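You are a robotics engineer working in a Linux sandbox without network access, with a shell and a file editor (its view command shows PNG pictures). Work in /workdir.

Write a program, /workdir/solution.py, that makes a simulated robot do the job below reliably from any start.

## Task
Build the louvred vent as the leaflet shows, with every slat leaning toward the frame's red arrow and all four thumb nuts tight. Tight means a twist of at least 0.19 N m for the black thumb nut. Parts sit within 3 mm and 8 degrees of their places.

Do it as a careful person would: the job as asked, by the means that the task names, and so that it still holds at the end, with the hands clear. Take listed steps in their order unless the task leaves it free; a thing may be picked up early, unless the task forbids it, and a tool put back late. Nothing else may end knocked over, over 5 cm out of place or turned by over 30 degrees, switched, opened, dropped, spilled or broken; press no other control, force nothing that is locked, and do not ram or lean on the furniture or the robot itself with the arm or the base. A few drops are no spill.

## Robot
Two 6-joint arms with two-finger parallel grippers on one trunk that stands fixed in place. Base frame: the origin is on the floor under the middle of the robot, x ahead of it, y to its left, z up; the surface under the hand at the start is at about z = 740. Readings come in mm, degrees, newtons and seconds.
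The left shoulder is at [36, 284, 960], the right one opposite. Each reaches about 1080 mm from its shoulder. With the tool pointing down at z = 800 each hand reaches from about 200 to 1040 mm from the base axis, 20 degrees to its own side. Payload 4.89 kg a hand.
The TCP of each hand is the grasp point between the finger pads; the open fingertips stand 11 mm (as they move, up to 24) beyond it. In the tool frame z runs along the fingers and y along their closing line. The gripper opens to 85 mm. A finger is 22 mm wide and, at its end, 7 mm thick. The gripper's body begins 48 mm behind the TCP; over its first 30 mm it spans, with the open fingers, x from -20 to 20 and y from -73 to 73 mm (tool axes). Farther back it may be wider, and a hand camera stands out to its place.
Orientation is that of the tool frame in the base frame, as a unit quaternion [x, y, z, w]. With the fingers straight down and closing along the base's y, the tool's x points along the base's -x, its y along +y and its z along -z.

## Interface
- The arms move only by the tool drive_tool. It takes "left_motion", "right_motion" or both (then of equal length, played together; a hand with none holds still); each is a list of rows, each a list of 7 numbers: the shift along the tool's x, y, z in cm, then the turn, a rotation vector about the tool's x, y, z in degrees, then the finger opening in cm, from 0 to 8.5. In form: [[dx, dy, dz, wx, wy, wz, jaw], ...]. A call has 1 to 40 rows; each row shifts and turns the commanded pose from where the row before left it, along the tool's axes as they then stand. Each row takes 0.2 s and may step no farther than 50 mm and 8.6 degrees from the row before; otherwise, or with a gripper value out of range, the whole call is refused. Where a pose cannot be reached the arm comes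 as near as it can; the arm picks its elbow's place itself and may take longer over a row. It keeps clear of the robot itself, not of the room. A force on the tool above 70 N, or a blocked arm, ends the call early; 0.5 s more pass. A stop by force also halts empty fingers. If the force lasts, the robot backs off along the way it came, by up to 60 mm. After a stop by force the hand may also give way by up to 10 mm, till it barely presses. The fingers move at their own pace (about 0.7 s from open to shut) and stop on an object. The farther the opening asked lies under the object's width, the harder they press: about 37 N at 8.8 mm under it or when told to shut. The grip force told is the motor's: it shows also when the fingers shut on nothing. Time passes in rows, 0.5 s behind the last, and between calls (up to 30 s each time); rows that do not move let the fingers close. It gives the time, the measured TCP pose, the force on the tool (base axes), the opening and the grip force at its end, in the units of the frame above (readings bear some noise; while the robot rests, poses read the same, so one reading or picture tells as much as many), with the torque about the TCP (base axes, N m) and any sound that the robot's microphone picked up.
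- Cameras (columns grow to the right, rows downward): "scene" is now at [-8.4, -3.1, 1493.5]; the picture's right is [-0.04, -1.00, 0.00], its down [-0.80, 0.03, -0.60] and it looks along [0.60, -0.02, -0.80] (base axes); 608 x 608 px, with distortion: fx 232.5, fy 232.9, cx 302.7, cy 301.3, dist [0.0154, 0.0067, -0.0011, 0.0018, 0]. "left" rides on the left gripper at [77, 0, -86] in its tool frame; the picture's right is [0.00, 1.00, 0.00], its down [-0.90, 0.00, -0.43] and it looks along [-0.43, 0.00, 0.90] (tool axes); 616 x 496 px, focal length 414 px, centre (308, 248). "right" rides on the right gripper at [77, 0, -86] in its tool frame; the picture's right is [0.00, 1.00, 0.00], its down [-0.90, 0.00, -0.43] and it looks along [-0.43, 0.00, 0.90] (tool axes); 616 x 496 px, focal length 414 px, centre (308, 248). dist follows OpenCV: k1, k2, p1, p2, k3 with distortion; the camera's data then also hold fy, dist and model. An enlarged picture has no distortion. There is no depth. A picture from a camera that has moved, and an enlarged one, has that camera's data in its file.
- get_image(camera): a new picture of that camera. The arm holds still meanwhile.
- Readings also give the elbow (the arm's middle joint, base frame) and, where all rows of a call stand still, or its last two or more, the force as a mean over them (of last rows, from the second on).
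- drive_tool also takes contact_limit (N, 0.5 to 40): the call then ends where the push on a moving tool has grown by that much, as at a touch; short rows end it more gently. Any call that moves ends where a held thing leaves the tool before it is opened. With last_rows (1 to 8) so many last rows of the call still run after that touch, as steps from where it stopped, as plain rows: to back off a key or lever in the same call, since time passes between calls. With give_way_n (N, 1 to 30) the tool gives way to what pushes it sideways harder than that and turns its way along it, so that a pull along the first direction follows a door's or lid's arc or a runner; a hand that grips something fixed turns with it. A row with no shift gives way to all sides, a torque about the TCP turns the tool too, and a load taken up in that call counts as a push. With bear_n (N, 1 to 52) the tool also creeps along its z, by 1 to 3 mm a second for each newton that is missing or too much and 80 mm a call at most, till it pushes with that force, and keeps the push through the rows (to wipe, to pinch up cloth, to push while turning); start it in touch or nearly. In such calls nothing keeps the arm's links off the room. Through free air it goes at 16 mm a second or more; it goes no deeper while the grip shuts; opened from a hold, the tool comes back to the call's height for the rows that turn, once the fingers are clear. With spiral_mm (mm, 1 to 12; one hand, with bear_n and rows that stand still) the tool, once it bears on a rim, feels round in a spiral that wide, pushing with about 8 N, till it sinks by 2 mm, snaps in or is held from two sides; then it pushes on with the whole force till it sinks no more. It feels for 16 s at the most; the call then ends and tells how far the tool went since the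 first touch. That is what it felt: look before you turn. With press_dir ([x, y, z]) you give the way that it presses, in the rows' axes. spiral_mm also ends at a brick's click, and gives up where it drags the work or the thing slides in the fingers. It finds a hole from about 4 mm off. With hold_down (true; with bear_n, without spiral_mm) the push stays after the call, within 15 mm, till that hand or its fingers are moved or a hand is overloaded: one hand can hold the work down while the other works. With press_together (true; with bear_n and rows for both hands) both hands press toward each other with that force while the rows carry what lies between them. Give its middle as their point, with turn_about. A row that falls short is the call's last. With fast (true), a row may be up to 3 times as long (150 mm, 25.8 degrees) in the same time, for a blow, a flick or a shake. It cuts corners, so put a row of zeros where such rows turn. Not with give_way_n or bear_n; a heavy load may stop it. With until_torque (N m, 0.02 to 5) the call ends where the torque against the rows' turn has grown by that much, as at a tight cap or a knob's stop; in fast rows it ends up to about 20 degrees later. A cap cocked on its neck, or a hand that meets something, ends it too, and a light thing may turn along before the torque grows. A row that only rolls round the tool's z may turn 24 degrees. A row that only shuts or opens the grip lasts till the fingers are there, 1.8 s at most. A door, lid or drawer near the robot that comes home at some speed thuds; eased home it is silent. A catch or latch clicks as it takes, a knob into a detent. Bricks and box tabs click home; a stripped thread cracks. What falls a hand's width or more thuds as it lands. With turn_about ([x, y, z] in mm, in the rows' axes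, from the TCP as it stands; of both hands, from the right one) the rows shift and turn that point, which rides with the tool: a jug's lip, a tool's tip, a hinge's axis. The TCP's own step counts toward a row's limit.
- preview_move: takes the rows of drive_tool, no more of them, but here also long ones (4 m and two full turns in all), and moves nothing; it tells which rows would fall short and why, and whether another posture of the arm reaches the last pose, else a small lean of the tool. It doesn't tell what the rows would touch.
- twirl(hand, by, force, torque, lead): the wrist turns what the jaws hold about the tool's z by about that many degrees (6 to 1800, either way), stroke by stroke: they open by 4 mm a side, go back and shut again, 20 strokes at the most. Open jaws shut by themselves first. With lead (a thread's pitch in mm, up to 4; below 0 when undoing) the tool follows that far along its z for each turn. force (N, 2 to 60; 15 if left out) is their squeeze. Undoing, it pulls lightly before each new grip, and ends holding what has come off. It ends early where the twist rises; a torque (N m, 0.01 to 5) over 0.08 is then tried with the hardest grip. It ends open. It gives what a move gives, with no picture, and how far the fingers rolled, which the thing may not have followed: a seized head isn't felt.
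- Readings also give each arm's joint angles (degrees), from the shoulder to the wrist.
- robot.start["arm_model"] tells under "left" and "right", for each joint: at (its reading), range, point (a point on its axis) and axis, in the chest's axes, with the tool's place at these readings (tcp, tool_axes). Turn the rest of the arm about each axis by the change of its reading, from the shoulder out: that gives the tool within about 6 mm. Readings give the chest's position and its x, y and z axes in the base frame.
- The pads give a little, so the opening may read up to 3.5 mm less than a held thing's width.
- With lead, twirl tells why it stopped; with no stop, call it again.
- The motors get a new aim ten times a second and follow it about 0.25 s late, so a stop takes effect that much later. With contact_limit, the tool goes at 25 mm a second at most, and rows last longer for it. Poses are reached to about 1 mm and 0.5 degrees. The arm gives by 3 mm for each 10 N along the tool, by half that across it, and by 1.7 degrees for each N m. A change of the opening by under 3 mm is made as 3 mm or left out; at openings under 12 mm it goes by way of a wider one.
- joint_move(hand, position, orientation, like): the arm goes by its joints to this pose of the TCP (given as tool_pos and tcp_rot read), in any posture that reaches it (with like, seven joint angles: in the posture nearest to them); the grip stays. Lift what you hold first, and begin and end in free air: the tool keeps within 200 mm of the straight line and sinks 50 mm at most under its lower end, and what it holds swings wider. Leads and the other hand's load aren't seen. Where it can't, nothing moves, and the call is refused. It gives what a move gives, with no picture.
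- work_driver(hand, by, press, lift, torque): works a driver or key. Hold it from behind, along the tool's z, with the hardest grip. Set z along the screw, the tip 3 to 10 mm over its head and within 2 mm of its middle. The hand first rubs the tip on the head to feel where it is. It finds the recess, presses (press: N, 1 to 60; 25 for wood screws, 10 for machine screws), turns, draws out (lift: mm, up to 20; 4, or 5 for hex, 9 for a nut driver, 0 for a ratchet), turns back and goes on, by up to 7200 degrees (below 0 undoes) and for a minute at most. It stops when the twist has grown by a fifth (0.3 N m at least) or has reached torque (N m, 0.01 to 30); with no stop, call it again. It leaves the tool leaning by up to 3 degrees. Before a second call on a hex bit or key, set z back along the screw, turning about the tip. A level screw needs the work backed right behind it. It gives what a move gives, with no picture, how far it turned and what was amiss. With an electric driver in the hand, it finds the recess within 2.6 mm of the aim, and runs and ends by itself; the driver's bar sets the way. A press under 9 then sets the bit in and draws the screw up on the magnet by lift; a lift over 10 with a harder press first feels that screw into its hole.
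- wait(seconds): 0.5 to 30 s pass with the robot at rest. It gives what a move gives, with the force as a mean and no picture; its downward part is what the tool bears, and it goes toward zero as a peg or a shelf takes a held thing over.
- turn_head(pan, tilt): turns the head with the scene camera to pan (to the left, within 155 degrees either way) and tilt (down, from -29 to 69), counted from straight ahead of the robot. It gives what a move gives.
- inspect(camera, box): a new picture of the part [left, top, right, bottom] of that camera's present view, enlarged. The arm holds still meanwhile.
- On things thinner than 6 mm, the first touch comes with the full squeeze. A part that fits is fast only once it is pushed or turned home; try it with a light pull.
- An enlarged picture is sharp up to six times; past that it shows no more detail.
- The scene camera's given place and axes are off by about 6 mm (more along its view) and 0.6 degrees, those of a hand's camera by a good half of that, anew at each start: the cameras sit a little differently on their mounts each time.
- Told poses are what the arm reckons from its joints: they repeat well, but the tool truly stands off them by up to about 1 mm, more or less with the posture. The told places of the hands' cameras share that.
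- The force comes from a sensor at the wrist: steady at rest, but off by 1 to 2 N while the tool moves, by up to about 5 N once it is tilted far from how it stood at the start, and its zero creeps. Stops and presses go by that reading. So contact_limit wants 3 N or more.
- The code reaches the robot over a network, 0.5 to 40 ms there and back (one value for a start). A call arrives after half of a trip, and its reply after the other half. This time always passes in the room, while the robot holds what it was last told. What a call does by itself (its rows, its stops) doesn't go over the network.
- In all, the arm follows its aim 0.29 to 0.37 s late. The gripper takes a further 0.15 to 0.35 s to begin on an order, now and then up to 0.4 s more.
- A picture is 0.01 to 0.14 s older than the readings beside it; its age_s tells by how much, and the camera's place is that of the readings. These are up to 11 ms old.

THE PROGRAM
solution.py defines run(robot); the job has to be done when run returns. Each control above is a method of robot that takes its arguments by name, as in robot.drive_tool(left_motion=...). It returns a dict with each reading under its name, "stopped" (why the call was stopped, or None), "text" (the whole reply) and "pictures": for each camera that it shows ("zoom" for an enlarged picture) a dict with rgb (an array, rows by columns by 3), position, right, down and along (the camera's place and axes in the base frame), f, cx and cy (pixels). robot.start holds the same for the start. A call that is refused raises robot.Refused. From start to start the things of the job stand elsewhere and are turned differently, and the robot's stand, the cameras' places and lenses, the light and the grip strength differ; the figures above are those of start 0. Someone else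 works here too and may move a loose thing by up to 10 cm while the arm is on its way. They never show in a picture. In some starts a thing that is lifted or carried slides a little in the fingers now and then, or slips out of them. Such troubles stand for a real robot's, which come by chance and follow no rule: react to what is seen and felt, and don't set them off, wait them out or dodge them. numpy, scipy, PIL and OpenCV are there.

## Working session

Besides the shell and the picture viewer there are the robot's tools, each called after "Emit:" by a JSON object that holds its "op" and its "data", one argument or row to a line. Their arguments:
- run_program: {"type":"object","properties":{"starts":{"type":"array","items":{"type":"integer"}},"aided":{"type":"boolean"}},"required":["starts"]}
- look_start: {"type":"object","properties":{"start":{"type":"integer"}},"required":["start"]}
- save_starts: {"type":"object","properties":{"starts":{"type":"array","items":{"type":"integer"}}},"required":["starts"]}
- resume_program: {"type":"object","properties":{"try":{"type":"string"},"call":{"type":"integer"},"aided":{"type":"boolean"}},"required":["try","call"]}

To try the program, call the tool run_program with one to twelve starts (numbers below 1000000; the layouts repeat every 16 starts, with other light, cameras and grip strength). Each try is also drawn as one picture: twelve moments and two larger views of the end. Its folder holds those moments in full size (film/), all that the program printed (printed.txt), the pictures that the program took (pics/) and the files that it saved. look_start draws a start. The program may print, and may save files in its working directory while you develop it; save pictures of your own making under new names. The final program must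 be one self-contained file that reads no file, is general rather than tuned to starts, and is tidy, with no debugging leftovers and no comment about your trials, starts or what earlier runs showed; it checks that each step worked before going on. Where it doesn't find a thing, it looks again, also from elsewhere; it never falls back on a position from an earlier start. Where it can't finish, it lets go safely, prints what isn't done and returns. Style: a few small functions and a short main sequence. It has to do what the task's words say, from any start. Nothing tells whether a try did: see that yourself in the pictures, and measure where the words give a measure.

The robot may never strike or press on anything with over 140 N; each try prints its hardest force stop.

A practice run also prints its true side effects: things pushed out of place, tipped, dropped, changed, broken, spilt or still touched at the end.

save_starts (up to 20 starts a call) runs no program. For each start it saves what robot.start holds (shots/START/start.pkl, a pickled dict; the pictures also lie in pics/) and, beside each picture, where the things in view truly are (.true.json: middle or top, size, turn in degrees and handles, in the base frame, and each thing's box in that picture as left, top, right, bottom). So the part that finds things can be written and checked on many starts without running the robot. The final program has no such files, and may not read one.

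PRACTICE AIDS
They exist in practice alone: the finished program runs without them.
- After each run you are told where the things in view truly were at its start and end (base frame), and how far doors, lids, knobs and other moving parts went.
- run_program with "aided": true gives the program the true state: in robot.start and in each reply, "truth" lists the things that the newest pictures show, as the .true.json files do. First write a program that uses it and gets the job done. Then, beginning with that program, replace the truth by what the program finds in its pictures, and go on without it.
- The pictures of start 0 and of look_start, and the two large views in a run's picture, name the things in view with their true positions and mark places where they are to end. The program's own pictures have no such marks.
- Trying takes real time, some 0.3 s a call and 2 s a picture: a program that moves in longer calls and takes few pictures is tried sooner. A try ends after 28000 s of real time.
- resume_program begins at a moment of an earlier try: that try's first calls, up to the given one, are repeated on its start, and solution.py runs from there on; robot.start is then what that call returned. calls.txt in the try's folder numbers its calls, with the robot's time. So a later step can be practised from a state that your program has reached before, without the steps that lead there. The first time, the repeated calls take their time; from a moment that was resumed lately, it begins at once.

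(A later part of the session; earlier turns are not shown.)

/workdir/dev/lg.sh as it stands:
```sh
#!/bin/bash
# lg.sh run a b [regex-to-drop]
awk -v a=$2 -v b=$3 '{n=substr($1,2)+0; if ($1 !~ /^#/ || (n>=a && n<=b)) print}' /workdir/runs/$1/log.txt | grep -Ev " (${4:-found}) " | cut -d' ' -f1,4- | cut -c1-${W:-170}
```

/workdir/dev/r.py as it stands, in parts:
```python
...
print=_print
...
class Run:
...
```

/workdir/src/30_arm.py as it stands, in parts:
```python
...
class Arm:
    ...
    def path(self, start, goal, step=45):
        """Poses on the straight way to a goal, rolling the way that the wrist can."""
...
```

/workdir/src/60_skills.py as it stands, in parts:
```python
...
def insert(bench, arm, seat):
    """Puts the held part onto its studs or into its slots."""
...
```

```bash
cd /workdir; grep -h TWIST runs/017_start*/log.txt | cut -c1-200; W=150 dev/lg.sh 017_start11 335 470 'found|plan|stopped|overview' | head -70; grep -n "pull" runs/017_start11/log.txt
```

```text
#816 2293s c333 TWIST 0.2:0.15 0.5:0.21 1.3:0.21 1.6:0.23 2.1:0.18 2.8:0.26 3.0:0.09 3.6:0.17 4.4:0.15 4.6:0.16
#836 2320s c334 TWIST 0.5:0.03 1.2:0.05 1.3:-0.01 1.8:0.15 2.3:0.06 3.0:0.14 3.6:0.07 4.2:0.01 4.4:0.00 5.1:0.09
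#621 1775s c138 TWIST 0.1:0.00 0.5:0.12 1.2:0.09 1.5:0.02 2.2:0.09 2.4:0.06 3.1:0.14 3.5:0.10 4.2:0.06 5.0:0.05
#639 1802s c139 TWIST 0.2:0.10 0.8:0.22 1.3:0.21 2.0:0.07 2.3:0.08 2.9:0.21 3.2:0.11 3.9:0.18 4.3:0.14 5.0:0.12
#337 at grip [0.03 0.49 0.24] [ 0.3 -0.3  0.5]
#338 gripped 2.0 [-0.8 -1.   4.9]
#339 lifted 2.0 [ 0.   0.2 -0.7] [-0.07 -0.01 -0.05]
#341 hold -0.0 0.2 2.4 -0.1 -0.0 -0.1 0.61 0.62 TRUE [-0.5 -1.5 -1. ] tilt 1 height 40
#341 frame -1.0 -0.3 -0.0 0.0 0.0 -0.0 0.60 frame [866.5 -38.4 740. ] yaw -90.2 tilt -0.0 pitch -0.0 (true [ 0.5 -1.6 -0. ] y-90 t0)
#345 lowered, short by -1.11 [-1.2 -1.   8.1] [0.03 0.2  0.  ]
#351 frame 0.3 0.1 0.0 0.0 -0.0 0.0 0.62 frame [866.6 -38.7 740. ] yaw -90.2 tilt -0.0 pitch -0.0 (true [ 0.4 -1.3 -0. ] y-90 t0)
#351 seat [ 0.73 -0.55  0.29] [-0.15  1.29  0.05] 0.73 slat [ 865.8 -119.1  768.3] yaw -90.1 tilt 1.3 pitch -0.2 (true [ 0.2 -0.9 -0.3] y-90 t3)
#351 ===== sleeve [-104.  -58.   27.]
#360 survey leaflet:1 frame:1 guard:1 pin plate:1 rack:1 comb:0 slat:0 nut:4 sleeve:3
#364 inspect sleeve [ 773.6 -485.3  762.7] yaw -0.3 tilt 0.0 pitch 0.0 (true [ 0.4 -0.7  0.3] y-128 t0) 0.80
#366 last look sleeve [ 773.7 -485.2  762.9] yaw -0.3 tilt -0.0 pitch 0.0 (true [ 0.3 -0.8  0.1] y-128 t0) 0.85
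#369 at grip [ 0.09 -0.35 -0.09] [0.8 0.3 0.9]
#370 gripped 13.9 [ 0.8 -0.3  0.6]
#371 lifted 13.9 [ 0.2 -0.5 -0.2] [ 0.06 -0.01 -0.04]
#373 hold -0.0 0.0 0.5 0.2 0.0 0.0 0.77 0.79 TRUE [ 1.4 -0.4 -0.7] tilt 0 height 46
#373 frame 0.1 -0.4 -0.0 -0.0 -0.0 0.0 0.66 frame [866.3 -38.8 740. ] yaw -90.2 tilt -0.0 pitch -0.0 (true [ 0.7 -1.2 -0. ] y-90 t0)
#377 lowered, short by 45.26 [-0.3 -0.9  5.6] [ 0.1   0.04 -0.03]
#379 hold -0.0 -0.0 -0.0 -0.1 0.0 0.0 0.82 0.82 TRUE [ 0.9 -0.7 -0.1] tilt 0 height 47
#379 frame -0.3 -0.1 0.0 0.0 0.0 0.0 0.65 frame [866.1 -38.6 740. ] yaw -90.1 tilt -0.0 pitch -0.0 (true [ 0.9 -1.4 -0. ] y-90 t0)
#384 lowered, short by -0.64 [-0.3 -0.5  5.9] [-0.05  0.12 -0.04]
#390 frame 0.1 -0.0 -0.0 -0.0 0.0 0.0 0.69 frame [866.1 -38.7 740. ] yaw -90.1 tilt -0.0 pitch -0.0 (true [ 0.9 -1.3 -0. ] y-90 t0)
#390 seat [-0.31 -0.33  0.14] [ 0.05 -0.03  0.  ] 0.72 sleeve [808.   65.8 767.2] yaw -90.1 tilt -0.0 pitch 0.0 (true [ 1.  -0.8 -0.2] y8 t0)
#390 ===== sleeve [104.  58.  27.]
#394 inspect sleeve [ 620.5 -357.3  763.5] yaw -0.8 tilt -0.0 pitch 0.1 (true [-0.5 -0.7 -0.5] y136 t0) 0.82
#396 last look sleeve [ 620.2 -357.   763.2] yaw -0.9 tilt -0.1 pitch 0.0 (true [-0.2 -1.  -0.2] y136 t0) 0.83
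#399 at grip [ 0.12 -0.16 -1.09] [ 0.8 -0.3 -0.3]
#400 gripped 13.3 [ 1.1 -0.2 -0.4]
#401 lifted 13.3 [ 1.2  0.4 -0.6] [-0.03  0.13 -0.03]
#403 hold 0.2 -0.0 0.0 -0.1 0.0 -0.0 0.60 0.60 TRUE [ 0.7 -0.   0.1] tilt 0 height 46
#403 frame 0.1 0.2 -0.0 -0.0 0.0 0.0 0.69 frame [866.3 -38.8 740. ] yaw -90.1 tilt -0.0 pitch -0.0 (true [ 0.7 -1.2 -0. ] y-90 t0)
#408 lowered, short by 46.32 [0.2 0.2 5.6] [-0.09  0.11 -0.08]
#410 hold 0.1 0.0 0.0 0.0 0.0 0.0 0.57 0.57 TRUE [0.3 0.1 0.7] tilt 0 height 46
#410 frame -0.1 -0.2 -0.0 -0.0 0.0 -0.0 0.69 frame [866.1 -38.7 740. ] yaw -90.1 tilt -0.0 pitch -0.0 (true [ 0.9 -1.3 -0. ] y-90 t0)
#415 lowered, short by 46.04 [ 0.2 -0.5  6.1] [ 0.01  0.11 -0.06]
#417 hold 0.0 0.0 0.0 0.1 0.0 0.0 0.59 0.59 TRUE [0.5 0.1 0.9] tilt 0 height 46
#417 frame -0.1 -0.2 0.0 -0.0 -0.0 -0.0 0.68 frame [866.  -38.6 740. ] yaw -90.1 tilt -0.0 pitch -0.0 (true [ 1.  -1.4 -0. ] y-90 t0)
#421 lowered, short by 46.24 [-0.2 -0.5  5.6] [ 0.04  0.08 -0.05]
#423 hold 0.0 -0.0 0.0 -0.1 0.0 -0.0 0.60 0.60 TRUE [0.7 0.7 1.1] tilt 0 height 46
#423 frame -0.1 0.2 -0.0 -0.0 0.0 -0.0 0.69 frame [866.1 -38.5 740. ] yaw -90.1 tilt -0.0 pitch -0.0 (true [ 0.9 -1.5 -0. ] y-90 t0)
#427 lowered, short by 59.15 [ 0.  -0.1  5.5] [ 0.    0.08 -0.07]
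#429 hold 0.0 0.0 0.0 -0.0 -0.0 0.0 0.59 0.59 TRUE [0.9 0.3 1.2] tilt 0 height 46
#429 frame -0.1 0.1 -0.0 -0.0 0.0 -0.0 0.68 frame [866.2 -38.5 740. ] yaw -90.1 tilt -0.0 pitch -0.0 (true [ 0.8 -1.5 -0. ] y-90 t0)
#433 lowered, short by 37.45 [-1.8 -0.5  0.8] [ 0.07  0.19 -0.06]
#435 hold -0.0 -0.0 -0.0 -0.0 0.0 0.0 0.62 0.62 TRUE [0.3 0.2 1. ] tilt 0 height 47
#435 frame 0.1 0.0 -0.0 -0.0 0.0 -0.0 0.68 frame [866.2 -38.6 740. ] yaw -90.1 tilt -0.0 pitch -0.0 (true [ 0.8 -1.4 -0. ] y-90 t0)
#439 lowered, short by 46.05 [ 0.5 -0.3  5.6] [ 0.02  0.16 -0.08]
#440 PRINT Looking again: the sleeve does not go in
#449 survey leaflet:1 frame:1 guard:1 pin plate:1 rack:1 comb:0 slat:0 nut:4 sleeve:2
#449 set down sleeve [650.   0. 763.] yaw 90.0 tilt 0.0 pitch 0.0 [-0.    0.26 -0.97]
#454 lowered, short by 0.28 [ 1.5 -0.7  2.8] [0.11 0.22 0.  ]
#466 survey leaflet:1 frame:1 guard:1 pin plate:1 rack:1 comb:0 slat:0 nut:4 sleeve:2
#466 ===== sleeve [104.  58.  27.]
#470 inspect sleeve [ 793.3 -256.2  763.2] yaw -0.4 tilt 0.0 pitch 0.1 (true [-0.3 -0.8 -0.2] y-71 t0) 0.85
472:#722 1651s c327 pull [-25.   0.] 30.67
474:#728 1666s c327 pulled [14.2  0.6  1.2] [-0.18  0.19  0.16]
490:#769 2042s c331 pull [-35.   0.] 30.41
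492:#775 2060s c331 pulled [12.2 -0.8  0.9] [0.07 0.15 0.04]
```

View /workdir/runs/017_start11/film.png

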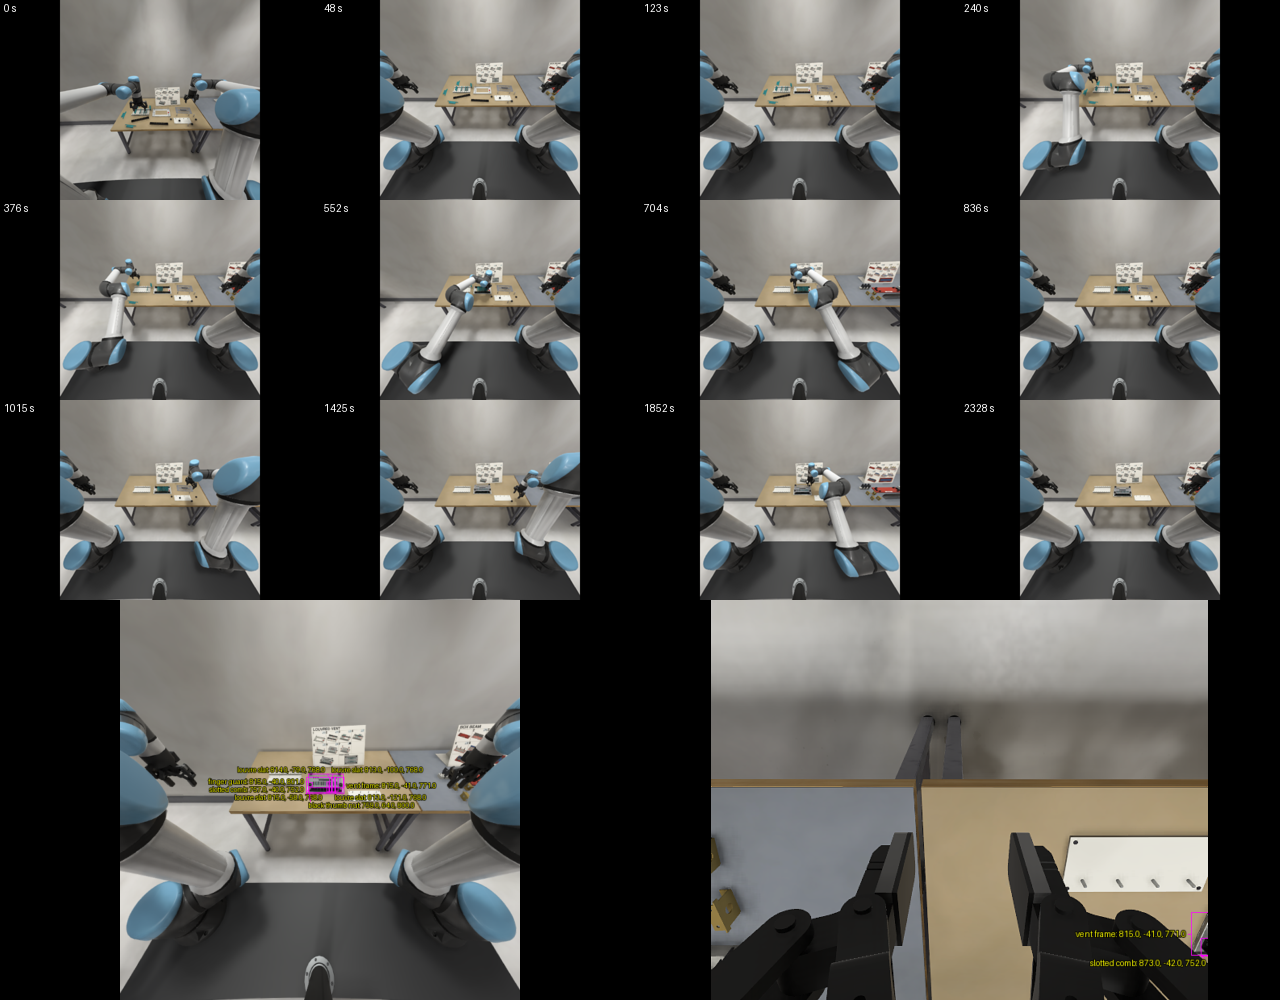

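```bash
cd /workdir && W=130 dev/lg.sh 017_start11 471 730 'found|plan|stopped|overview|frame|hold|at|gripped|lifted|last' | head -50; echo; W=150 dev/lg.sh 017_start19 948 1030 'found|overview|frame|hold|lifted' | head -20;  W=175 dev/lg.sh 017_start19 1097 1314 'found|overview|frame|hold|lifted|survey|=====|stopped' | sed 's/plan \([0-9.]*\) .*\(left\|right\)/plan \1 \2/' | head -60
```

```text
#484 lowered, short by -0.09 [-0.5 -3.5  6.3] [ 0.07  0.12 -0.05]
#490 seat [-0.24 -0.26  0.69] [0.06 0.03 0.  ] 0.78 sleeve [ 923.9 -142.3  767.7] yaw -60.2 tilt 0.0 pitch 0.1 (true [ 0.1 -0.7 -0
#490 ===== sleeve [104. -58.  27.]
#494 inspect sleeve [650.3  -0.9 763.6] yaw 89.8 tilt -0.0 pitch 0.0 (true [ 0.7 -0.1 -0.6] y154 t0) 0.79
#508 lowered, short by -0.24 [-1.1 -0.3  5.8] [-0.07  0.04 -0.06]
#514 seat [ 0.36 -0.66  0.41] [-0.04  0.02  0.  ] 0.77 sleeve [ 807.4 -142.7  767.4] yaw -90.1 tilt 0.0 pitch -0.0 (true [ 0.6 -1.
#514 ===== sleeve [-104.   58.   27.]
#518 look for sleeve [886.3 -32.3 758.4] yaw -0.2 tilt 88.9 pitch -1.0 0.38
#522 look for sleeve [ 877.9 -140.3  745.2] yaw 44.5 tilt 90.0 pitch -0.0 0.54
#526 look for sleeve [ 745.3 -409.8  760.1] yaw -0.1 tilt -0.0 pitch -0.1 0.33
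#530 look for sleeve [ 586.5 -253.2  771.7] yaw 75.0 tilt 29.0 pitch 10.0 0.19
#534 look for sleeve [ 899.8 -391.1  790.8] yaw -4.1 tilt 92.8 pitch -0.9 0.45
#538 look for sleeve [ 947.3 -370.3  746.3] yaw -3.0 tilt 90.1 pitch -0.0 0.48
#543 look for sleeve [817.9 211.1 758.8] yaw -90.8 tilt 73.9 pitch -3.2 0.47
#547 look for sleeve [816.4 272.2 763.2] yaw -89.1 tilt 82.0 pitch 0.7 0.45
#552 look for sleeve [ 848.  -485.5  811. ] yaw 83.1 tilt 66.4 pitch -5.7 0.41
#556 look for sleeve [ 796.  -423.7  763.3] yaw -0.0 tilt 0.1 pitch 0.1 (true [-0.  -1.3 -0.3] y72 t0) 0.78
#560 inspect sleeve [ 795.9 -423.8  763.6] yaw 0.0 tilt 0.0 pitch 0.1 (true [ 0.1 -1.2 -0.6] y72 t0) 0.85
#574 lowered, short by 46.69 [ 1.4 -0.7  5.6] [ 0.04  0.18 -0.04]
#582 lowered, short by 0.58 [ 1.2 -0.4  5.3] [ 0.02  0.29 -0.07]
#588 seat [-0.38 -0.28  0.88] [ 0.02 -0.04  0.  ] 0.77 sleeve [924.3  65.1 767.9] yaw -0.1 tilt -0.0 pitch 0.0 (true [ 0.7 -1.1 -0
#588 ===== guard [ 0.  0. 50.]
#592 inspect guard [ 913.1 -381.6  740.4] yaw 175.4 tilt -0.0 pitch -0.3 (true [-0.1 -1.4 -0.4] y85 t0) 0.86
#607 lowered, short by -0.25 [-1.6 -1.2  6.2] [ 0.13 -0.22 -0.12]
#613 seat [0.08 0.21 0.58] [-0.12 -0.06  0.21] 0.70 guard [866.6 -37.9 790.6] yaw 0.1 tilt -0.1 pitch -0.1 (true [ 0.4 -1.1 -0.6] 
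#613 ===== nut [-104.  -58.   66.]
#617 inspect nut [ 724.7 -163.   748.3] yaw 0.7 tilt 0.1 pitch 0.0 0.90
#631 lowered, short by 0.40 [-1.6 -3.5  4.3] [ 0.1  -0.1   0.01]
#637 seat [ 0.96 -0.08  0.06] [ 0.   -0.01 -0.  ] 0.86 nut [809.2  64.5 806.1] yaw -90.2 tilt -0.0 pitch -0.0
#637 ===== nut [104.  58.  66.]
#642 inspect nut [ 715.3 -493.6  748.6] yaw 0.2 tilt -0.0 pitch 0.1 0.88
#654 lowered, short by -0.04 [-0.2 -0.8  4. ] [ 0.03  0.06 -0.06]
#660 seat [-0.32 -0.5  -0.49] [0.01 0.   0.  ] 0.75 nut [ 923.7 -142.6  805.5] yaw -45.2 tilt 0.0 pitch 0.0
#660 ===== nut [104. -58.  66.]
#664 inspect nut [ 693.2 -269.6  753.6] yaw 0.2 tilt -0.5 pitch 0.1 0.85
#676 lowered, short by -0.61 [-0.5 -0.4  4.4] [ 0.01  0.04 -0.03]
#682 seat [-0.06  0.14 -0.14] [ 0.01 -0.   -0.  ] 0.77 nut [ 807.5 -142.2  805.9] yaw -90.2 tilt -0.0 pitch 0.0
#682 ===== nut [-104.   58.   66.]
#686 inspect nut [ 641.3 -413.1  750.7] yaw 171.6 tilt 44.0 pitch 0.3 0.79
#699 lowered, short by 0.63 [ 2.1 -0.4  3.8] [ 0.    0.23 -0.11]
#705 seat [ 0.3 -0.   1.1] [-0.02  0.02 -0.  ] 0.76 nut [923.5  65.5 807.1] yaw 179.8 tilt 0.0 pitch -0.0
#709 nut nut [ 807.7 -142.2  805.6] yaw -90.2 tilt -0.0 pitch -0.0 0.80
#714 twirl [ 808.  -140.9  823.8] 1060.00 None 36.0
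#715 twirl [ 806.5 -142.4  821.9] 900.00 None 36.0
#722 seat [-0.06  0.06 -0.28] [0.01 0.04 0.  ] 0.68 nut [ 806.8 -142.1  799.7] yaw -90.2 tilt 0.0 pitch 0.0
#722 pull [-25.   0.] 30.67
#728 pulled [14.2  0.6  1.2] [-0.18  0.19  0.16]

#948 PRINT Looking again: forced drop
#954 look for nut [ 385.8 -401.7  747.2] yaw -0.2 tilt -0.1 pitch 0.0 0.91
#963 survey leaflet:1 frame:1 guard:0 pin plate:1 rack:1 comb:0 slat:0 nut:4 sleeve:0
#963 ===== nut [-104.  -58.   66.]
#963 plan 0.01 [nut [435.2 -39.1 748. ] yaw -0.5 tilt -0.0 pitch -0.0 m0.75 (true [-0.2  0.1 -0. ] y-171 t0) left [-0.    0.   19.83] [ 0. -0. -1.] [2
#967 inspect nut [435.9 -39.1 747.4] yaw -0.5 tilt -0.0 pitch -0.1 (true [-0.9  0.1  0.6] y-171 t0) 0.86
#967 plan 0.01 [nut [435.9 -39.1 747.4] yaw -0.5 tilt -0.0 pitch -0.1 m0.75 (true [-0.9  0.1  0.6] y-171 t0) left [-0.    0.   19.83] [ 0.  0. -1.] [2
#969 last look nut [435.5 -39.  747.8] yaw -0.5 tilt 0.1 pitch -0.0 (true [-0.5 -0.   0.2] y-171 t0) 0.77
#972 at grip [ 0.05  0.16 -0.11] [0.2 0.4 0.3]
#973 gripped 25.7 [0.4 0.7 0.4]
#979 stopped [ 542.3 -243.6  825.6] [-0.7 -0.6  1. ] 25.7 the force on the tool changed 
#980 lowered, short by -0.41 [ 0.3 -0.1  2.9] [-0.02  0.17  0.  ]
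#986 seat [-0.4   0.19 -0.08] [-0.01  0.    0.  ] 0.83 nut [ 542.1 -243.7  805.9] yaw 12.3 tilt 0.0 pitch -0.0 (true [-0.1 -0.3  0.1] y96 t0)
#986 ===== nut [104.  58.  66.]
#986 plan 0.00 [nut [ 587.8 -401.2  748.3] yaw 0.1 tilt 0.1 pitch 0.0 m0.68 (true [ 1.2 -0.8 -0.3] y5 t0) right [ 0.01  0.   19.83] [-0.  0. -1.] [26 
#991 inspect nut [ 588.6 -401.7  748.2] yaw 0.2 tilt 0.1 pitch -0.1 (true [ 0.4 -0.3 -0.2] y5 t0) 0.84
#991 plan 0.00 [nut [ 588.6 -401.7  748.2] yaw 0.2 tilt 0.1 pitch -0.1 m0.68 (true [ 0.4 -0.3 -0.2] y5 t0) left [-0.01 -0.   19.83] [ 0. -0. -1.] [26 
#994 last look nut [ 588.9 -401.7  747.2] yaw 0.2 tilt -0.2 pitch -0.1 (true [ 0.1 -0.3  0.8] y5 t0) 0.88
#997 at grip [ 55.63 -40.37  -1.6 ] [1.2 1.4 5.2]
#998 PRINT Looking again: the fingers met something on their way down
#1097 PRINT Looking again: forced drop
#1103 look for nut [ 589.2 -401.6  747.1] yaw -0.2 tilt 0.1 pitch -0.0 0.89
#1112 plan 1.01 right [-0.04  0.   19.83] [-0.  0. -1.] [26 37 0.01 False]]
#1116 inspect nut [ 590.1 -491.1  747.6] yaw -0.1 tilt 0.7 pitch -0.3 0.88
#1116 plan 1.02 right [-0.04 -0.   19.83] [ 0. -0. -1.] [26 37 0.02 False]]
#1118 last look nut [ 590.1 -491.   747.8] yaw -0.0 tilt 0.4 pitch -0.4 0.86
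#1121 at grip [0.09 0.46 0.84] [-0.5  0.   0.1]
#1122 gripped 24.8 [-0.2 -0.1 -0.2]
#1129 lowered, short by -0.81 [-1.8 -0.4  3.8] [-0.02 -0.11 -0.18]
#1135 seat [ 0.    0.36 -0.13] [ 0.    0.02 -0.  ] 0.80 nut [ 744.9 -199.7  805.8] yaw 27.2 tilt 0.0 pitch -0.0
#1135 plan 2.00 right [-0.    0.   19.83] [-0.  0. -1.] [26 37 0.00 False]]
#1139 inspect nut [ 589.  -401.4  747.9] yaw -0.1 tilt 0.1 pitch -0.1 (true [0.  0.4 0.1] y-4 t0) 0.82
#1139 plan 2.00 left [ 0.01  0.   19.83] [ 0. -0. -1.] [26 37 0.00 False]]
#1142 last look nut [ 589.1 -401.2  748.4] yaw -0.1 tilt -0.0 pitch -0.4 0.81
#1145 at grip [-55.08  39.89   0.34] [0.9 1.3 4. ]
#1146 PRINT Looking again: the fingers met something on their way down
#1155 plan 3.01 left [ 0.02  0.   19.83] [ 0. -0. -1.] [26 37 0.01 False]]
#1159 inspect nut [ 589.5 -401.3  748.9] yaw -0.6 tilt -0.2 pitch -0.1 (true [-0.5  0.3 -0.9] y-4 t0) 0.83
#1159 plan 3.00 left [ 0.01 -0.   19.83] [ 0.  0. -1.] [26 37 0.00 False]]
#1162 last look nut [ 589.3 -401.1  748. ] yaw -0.6 tilt 0.2 pitch 0.6 (true [-0.3  0.1  0. ] y-4 t0) 0.82
#1165 at grip [-13.63  -0.9  -18.07] [-0.2  0.4  0.7]
#1166 PRINT Looking again: the fingers met something on their way down
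#1175 plan 4.01 left [-0.03  0.   19.83] [-0. -0. -1.] [26 37 0.00 False]]
#1179 inspect nut [ 589.6 -401.5  749.6] yaw -0.5 tilt 0.2 pitch 0.8 (true [-0.6  0.5 -1.6] y-4 t0) 0.88
#1179 plan 4.01 left [-0.04 -0.   19.83] [ 0.  0. -1.] [26 37 0.01 False]]
#1181 last look nut [ 589.5 -401.5  749.2] yaw -0.5 tilt 0.1 pitch 1.3 (true [-0.5  0.5 -1.2] y-4 t0) 0.82
#1184 at grip [-12.16   4.73 -19.36] [0.7 2.2 1.1]
#1185 PRINT Looking again: the fingers met something on their way down
#1194 plan 5.05 left [ 0.07 -0.   19.83] [ 0.  0. -1.] [26 37 0.04 False]]
#1198 inspect nut [ 589.5 -401.3  747.7] yaw -0.4 tilt 0.1 pitch 1.2 (true [-0.5  0.3  0.3] y-4 t0) 0.86
#1198 plan 5.04 left [ 0.06 -0.   19.83] [ 0.  0. -1.] [26 37 0.03 False]]
#1200 last look nut [ 589.5 -401.2  747.7] yaw -0.4 tilt 0.2 pitch 0.9 (true [-0.5  0.2  0.3] y-4 t0) 0.90
#1203 at grip [ 11.9  -10.32 -22.76] [0.  2.1 0.4]
#1204 PRINT Looking again: the fingers met something on their way down
#1213 plan 6.14 left [-0.02  0.   19.83] [ 0.    0.01 -1.  ] [26 37 0.14 False]]
#1217 inspect nut [ 589.5 -401.   748. ] yaw -0.2 tilt 0.2 pitch 0.9 (true [-0.5  0.   0. ] y-4 t0) 0.86
#1217 plan 6.15 left [-0.02  0.   19.83] [ 0.    0.01 -1.  ] [26 37 0.15 False]]
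#1219 last look nut [ 589.6 -401.1  747.9] yaw -0.1 tilt 0.0 pitch 0.9 (true [-0.6  0.1  0.1] y-4 t0) 0.81
#1222 at grip [ -6.67 -11.75 -20.35] [0.1 1.6 0.8]
#1223 PRINT Looking again: the fingers met something on their way down
#1232 plan 7.15 left [ 0.02  0.   19.83] [-0.01  0.01 -1.  ] [26 37 0.15 False]]
#1236 inspect nut [ 589.5 -401.4  747.8] yaw 0.6 tilt 0.1 pitch 0.8 (true [-0.5  0.4  0.2] y-4 t0) 0.78
#1236 plan 7.39 right [ 0.04  0.   19.83] [ 0.01  0.01 -1.  ] [26 37 0.09 False]]
#1239 last look nut [ 589.2 -401.6  747.3] yaw 0.6 tilt -0.0 pitch 0.4 (true [-0.2  0.6  0.7] y-4 t0) 0.82
#1242 at grip [-0.77 -0.06  0.45] [-0.1 -0.1 -0.5]
#1243 gripped 26.1 [ 0.  -0.5 -0.4]
#1245 FORCED DROP nut 45.52
#1247 PRINT Looking again: forced drop
#1253 look for nut [ 595.9 -423.   747.5] yaw 0.0 tilt 180.0 pitch -0.0 (true [0.1 0.  0.5] y-173 t180) 0.93
#1262 plan 66.61 right [-3.18  0.   19.15] [-0.7   0.4  -0.59] [26 37 12.78 False]
#1266 inspect nut [ 596.1 -423.1  747.7] yaw -0.0 tilt 180.0 pitch 0.0 (true [-0.1  0.1  0.3] y-173 t180) 0.86
#1266 plan 66.57 right [-3.05 -0.   19.05] [-0.81  0.   -0.59] [26 37 12.74 False]
#1268 last look nut [ 596.1 -423.2  747.7] yaw -0.0 tilt 179.9 pitch 0.1 (true [-0.1  0.2  0.3] y-173 t180) 0.93
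#1271 at grip [ 0.06  0.35 -1.35] [ 2.6 -0.1  2.8]
#1272 gripped 25.7 [2.3 0.2 4. ]
#1273 set down nut [530.    0.  752.7] yaw 0.0 tilt 90.0 pitch 0.0 [ 0.59  0.   -0.81]
#1279 lowered, short by -0.30 [-0.2  0.2  1.6] [-0.07 -0.01  0.04]
#1282 PRINT Looking again: a nut had to be set down on its way
#1291 plan 18.65 left [ 1.76  0.   19.26] [-0.81  0.   -0.59] [26 37 10.98 False]]
#1295 inspect nut [530.4   3.  751.7] yaw 0.4 tilt 89.8 pitch -0.0 0.77
```

```bash
cd /workdir && cat > tmp/q.py <<'EOF'
import sys; sys.path.insert(0,'dev')
from r import *
r=Run('017_start19')
for n in (992,993,995,996,997,998,1160,1161,1163,1164,1165):
    name,k,rep=r.calls[n]
    if 'left_tool_pos' in rep: print(n,list(k),rep['left_tool_pos'],rep['left_joint angles'],rep['left_elbow'],rep['stopped'],[l for l in rep['text'].split('\n') if not l.startswith(('left_','right_','chest','head','time'))])
# heading extremes reached without trouble
import collections
for run in glob.glob('runs/01[67]_*'):
    r=Run(os.path.basename(run)); ex={}
    for side,sg in (('left',1),('right',-1)):
        a=[(rep[side+'_joint angles'][0]*sg,i,rep[side+'_tool_pos']) for i,(n,k,rep) in enumerate(r.calls) if isinstance(rep,dict) and 'left_tool_pos' in rep]
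        ex[side]=max(a)
    odd=collections.Counter(l[:60] for n,k,rep in r.calls if n=='drive_tool' and isinstance(rep,dict) for l in rep['text'].split('\n') if not l.startswith(('left_','right_','chest','head','time','stopped')))
    print(run,ex,[(k,v) for k,v in odd.items()][:4])
EOF
OMP_NUM_THREADS=1 python tmp/q.py | cut -c1-420
```

```text
992 ['right_motion'] [477.8, 580.1, 1059.2] [-38.4, -7.7, 0.0, 109.5, 101.8, 89.9, -38.4] [20.0, 379.0, 1381.3] None ["right joints allow a turn about the tool's z of: [210.0, -130.0]"]
993 ['left_motion'] [581.4, -331.1, 864.8] [46.8, 78.7, 0.0, 2.0, 80.9, 90.1, -64.2] [340.1, 111.1, 1043.0] None ['left hand out of reach, approached as far as the arm can: row 23 (row 23: joint 3 at its end (1 is at the shoulder); short by 29.0 mm and 3.0 degrees)', "left joints allow a turn about the tool's z of: [110.0, -240.0]"]
995 ['left_motion'] [581.5, -330.9, 864.6] [46.8, 78.8, 0.0, 1.9, 80.8, 90.1, -64.2] [340.1, 111.1, 1043.0] None ["left joints allow a turn about the tool's z of: [110.0, -240.0]"]
996 ['left_motion', 'contact_limit'] [581.0, -333.0, 860.3] [46.9, 79.5, 0.0, 1.1, 80.9, 90.0, -64.6] [340.0, 110.1, 1038.0] None ['left hand out of reach, approached as far as the arm can: row 2 (row 2: joint 3 at its end (1 is at the shoulder); short by 5.0 mm and 0.0 degrees)', "left joints allow a turn about the tool's z of: [110.0, -240.0]"]
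997 ['left_motion', 'contact_limit'] [581.5, -333.3, 768.5] [46.9, 78.0, 0.0, 17.6, 95.7, 89.9, -64.7] [339.0, 111.9, 1048.0] None ["left joints allow a turn about the tool's z of: [110.0, -240.0]"]
998 ['left_motion'] [582.4, -345.9, 779.5] [47.4, 85.2, 0.0, 1.1, 87.0, 90.2, -65.9] [341.0, 103.1, 994.8] None ['left hand out of reach, approached as far as the arm can: row 3 (row 3: joint 3 at its end (1 is at the shoulder); short by 9.0 mm and 1.0 degrees)', "left joints allow a turn about the tool's z of: [100.0, -240.0]"]
1160 ['left_motion'] [575.4, -387.1, 854.1] [49.5, 81.1, 0.0, 1.5, 92.4, 90.4, 11.0] [327.0, 96.0, 1025.2] None ['left hand out of reach, approached as far as the arm can: row 19 (row 19: joint 3 at its end (1 is at the shoulder); short by 3.0 mm and 4.0 degrees)', "left joints allow a turn about the tool's z of: [180.0, -160.0]"]
1161 ['left_motion'] [575.4, -386.6, 846.2] [49.5, 77.0, 0.0, 11.5, 98.9, 90.5, -5.1] [323.7, 100.9, 1056.0] None ["left joints allow a turn about the tool's z of: [170.0, -180.0]"]
1163 ['left_motion'] [575.4, -386.6, 845.9] [49.5, 77.0, 0.0, 11.5, 98.9, 90.5, -5.0] [323.7, 100.9, 1056.0] None ["left joints allow a turn about the tool's z of: [170.0, -180.0]"]
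1164 ['left_motion', 'contact_limit'] [576.1, -387.2, 838.2] [49.5, 81.4, 0.0, 3.2, 94.1, 90.5, -28.2] [328.0, 96.2, 1023.8] None ['left hand out of reach, approached as far as the arm can: row 4 (row 4: joint 3 at its end (1 is at the shoulder); short by 4.0 mm and 8.0 degrees)', "left joints allow a turn about the tool's z of: [140.0, -200.0]"]
1165 ['left_motion', 'contact_limit'] [580.3, -390.9, 785.9] [49.4, 86.1, 0.0, 1.1, 96.8, 90.5, -28.2] [329.9, 92.9, 989.1] None ['left hand out of reach, approached as far as the arm can: row 23 (row 23: joint 3 at its end (1 is at the shoulder); short by 4.0 mm and 0.0 degrees)', "left joints allow a turn about the tool's z of: [140.0, -200.0]"]
runs/016_start8 {'left': (38.5, 61, [720.4, -209.3, 904.7]), 'right': (38.3, 3, [480.2, -580.7, 1059.8])} [("left joints allow a turn about the tool's z of: [130.0, -210", 4), ("right joints allow a turn about the tool's z of: [210.0, -13", 6), ("left joints allow a turn about the tool's z of: [160.0, -180", 2), ("left joints allow a turn about the tool's z of: [310.0, -30.", 1)]
runs/016_start2 {'left': (58.7, 318, [436.3, -347.8, 869.8]), 'right': (38.7, 388, [478.0, -581.0, 1059.1])} [("left joints allow a turn about the tool's z of: [130.0, -210", 9), ("right joints allow a turn about the tool's z of: [210.0, -13", 8), ("left joints allow a turn about the tool's z of: [110.0, -240", 10), ("left joints allow a turn about the tool's z of: [190.0, -150", 34)]
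runs/016_start10 {'left': (33.2, 211, [736.6, -114.3, 874.4]), 'right': (38.3, 135, [480.0, -580.6, 1061.1])} [("left joints allow a turn about the tool's z of: [130.0, -210", 26), ("right joints allow a turn about the tool's z of: [210.0, -13", 2), ("left joints allow a turn about the tool's z of: [70.0, -270.", 1), ("left joints allow a turn about the tool's z of: [240.0, -100", 2)]
runs/016_start12 {'left': (30.8, 12, [667.8, -36.8, 972.4]), 'right': (38.3, 115, [479.4, -579.8, 1059.3])} [("left joints allow a turn about the tool's z of: [130.0, -210", 8), ("right joints allow a turn about the tool's z of: [210.0, -13", 2), ("left joints allow a turn about the tool's z of: [100.0, -240", 1), ("left joints allow a turn about the tool's z of: [190.0, -160", 1)]
runs/016_start5 {'left': (29.0, 62, [667.5, -68.3, 797.0]), 'right': (38.3, 3, [480.3, -580.7, 1059.6])} [("left joints allow a turn about the tool's z of: [130.0, -210", 5), ("right joints allow a turn about the tool's z of: [210.0, -13", 3), ("left joints allow a turn about the tool's z of: [100.0, -240", 8), ("left joints allow a turn about the tool's z of: [210.0, -130", 2)]
runs/017_start19 {'left': (59.9, 1033, [376.7, -387.8, 855.1]), 'right': (53.2, 860, [517.8, -542.1, 805.4])} [("left joints allow a turn about the tool's z of: [130.0, -210", 31), ("right joints allow a turn about the tool's z of: [210.0, -13", 30), ("left joints allow a turn about the tool's z of: [110.0, -230", 6), ("left joints allow a turn about the tool's z of: [200.0, -150", 1)]
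runs/016_start11 {'left': (29.7, 253, [645.2, -68.1, 840.1]), 'right': (38.4, 249, [480.1, -580.5, 1057.5])} [("left joints allow a turn about the tool's z of: [130.0, -210", 5), ("right joints allow a turn about the tool's z of: [210.0, -13", 3), ("left joints allow a turn about the tool's z of: [0.0, -340.0", 1), ("left joints allow a turn about the tool's z of: [320.0, -30.", 2)]
runs/017_start11 {'left': (32.5, 626, [724.3, -163.5, 782.6]), 'right': (38.5, 839, [478.9, -580.0, 1058.4])} [("left joints allow a turn about the tool's z of: [130.0, -210", 8), ("right joints allow a turn about the tool's z of: [210.0, -13", 12), ("left joints allow a turn about the tool's z of: [100.0, -250", 6), ("left joints allow a turn about the tool's z of: [210.0, -130", 1)]
runs/016_start7 {'left': (58.9, 324, [417.7, -348.6, 868.7]), 'right': (41.2, 440, [410.9, -501.3, 854.2])} [("left joints allow a turn about the tool's z of: [130.0, -210", 10), ("right joints allow a turn about the tool's z of: [210.0, -13", 6), ("left joints allow a turn about the tool's z of: [110.0, -230", 28), ("left joints allow a turn about the tool's z of: [190.0, -150", 15)]
runs/016_start0 {'left': (45.4, 305, [525.4, -197.0, 870.3]), 'right': (38.3, 12, [479.8, -579.9, 1059.8])} [("left joints allow a turn about the tool's z of: [130.0, -210", 10), ("right joints allow a turn about the tool's z of: [210.0, -13", 7), ("left joints allow a turn about the tool's z of: [70.0, -270.", 1), ("left joints allow a turn about the tool's z of: [250.0, -100", 1)]
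runs/017_start5 {'left': (39.5, 445, [568.6, -103.8, 853.2]), 'right': (38.5, 642, [477.9, -580.0, 1059.9])} [("left joints allow a turn about the tool's z of: [130.0, -210", 6), ("right joints allow a turn about the tool's z of: [210.0, -13", 4), ("left joints allow a turn about the tool's z of: [100.0, -240", 19), ("left joints allow a turn about the tool's z of: [210.0, -130", 2)]
```

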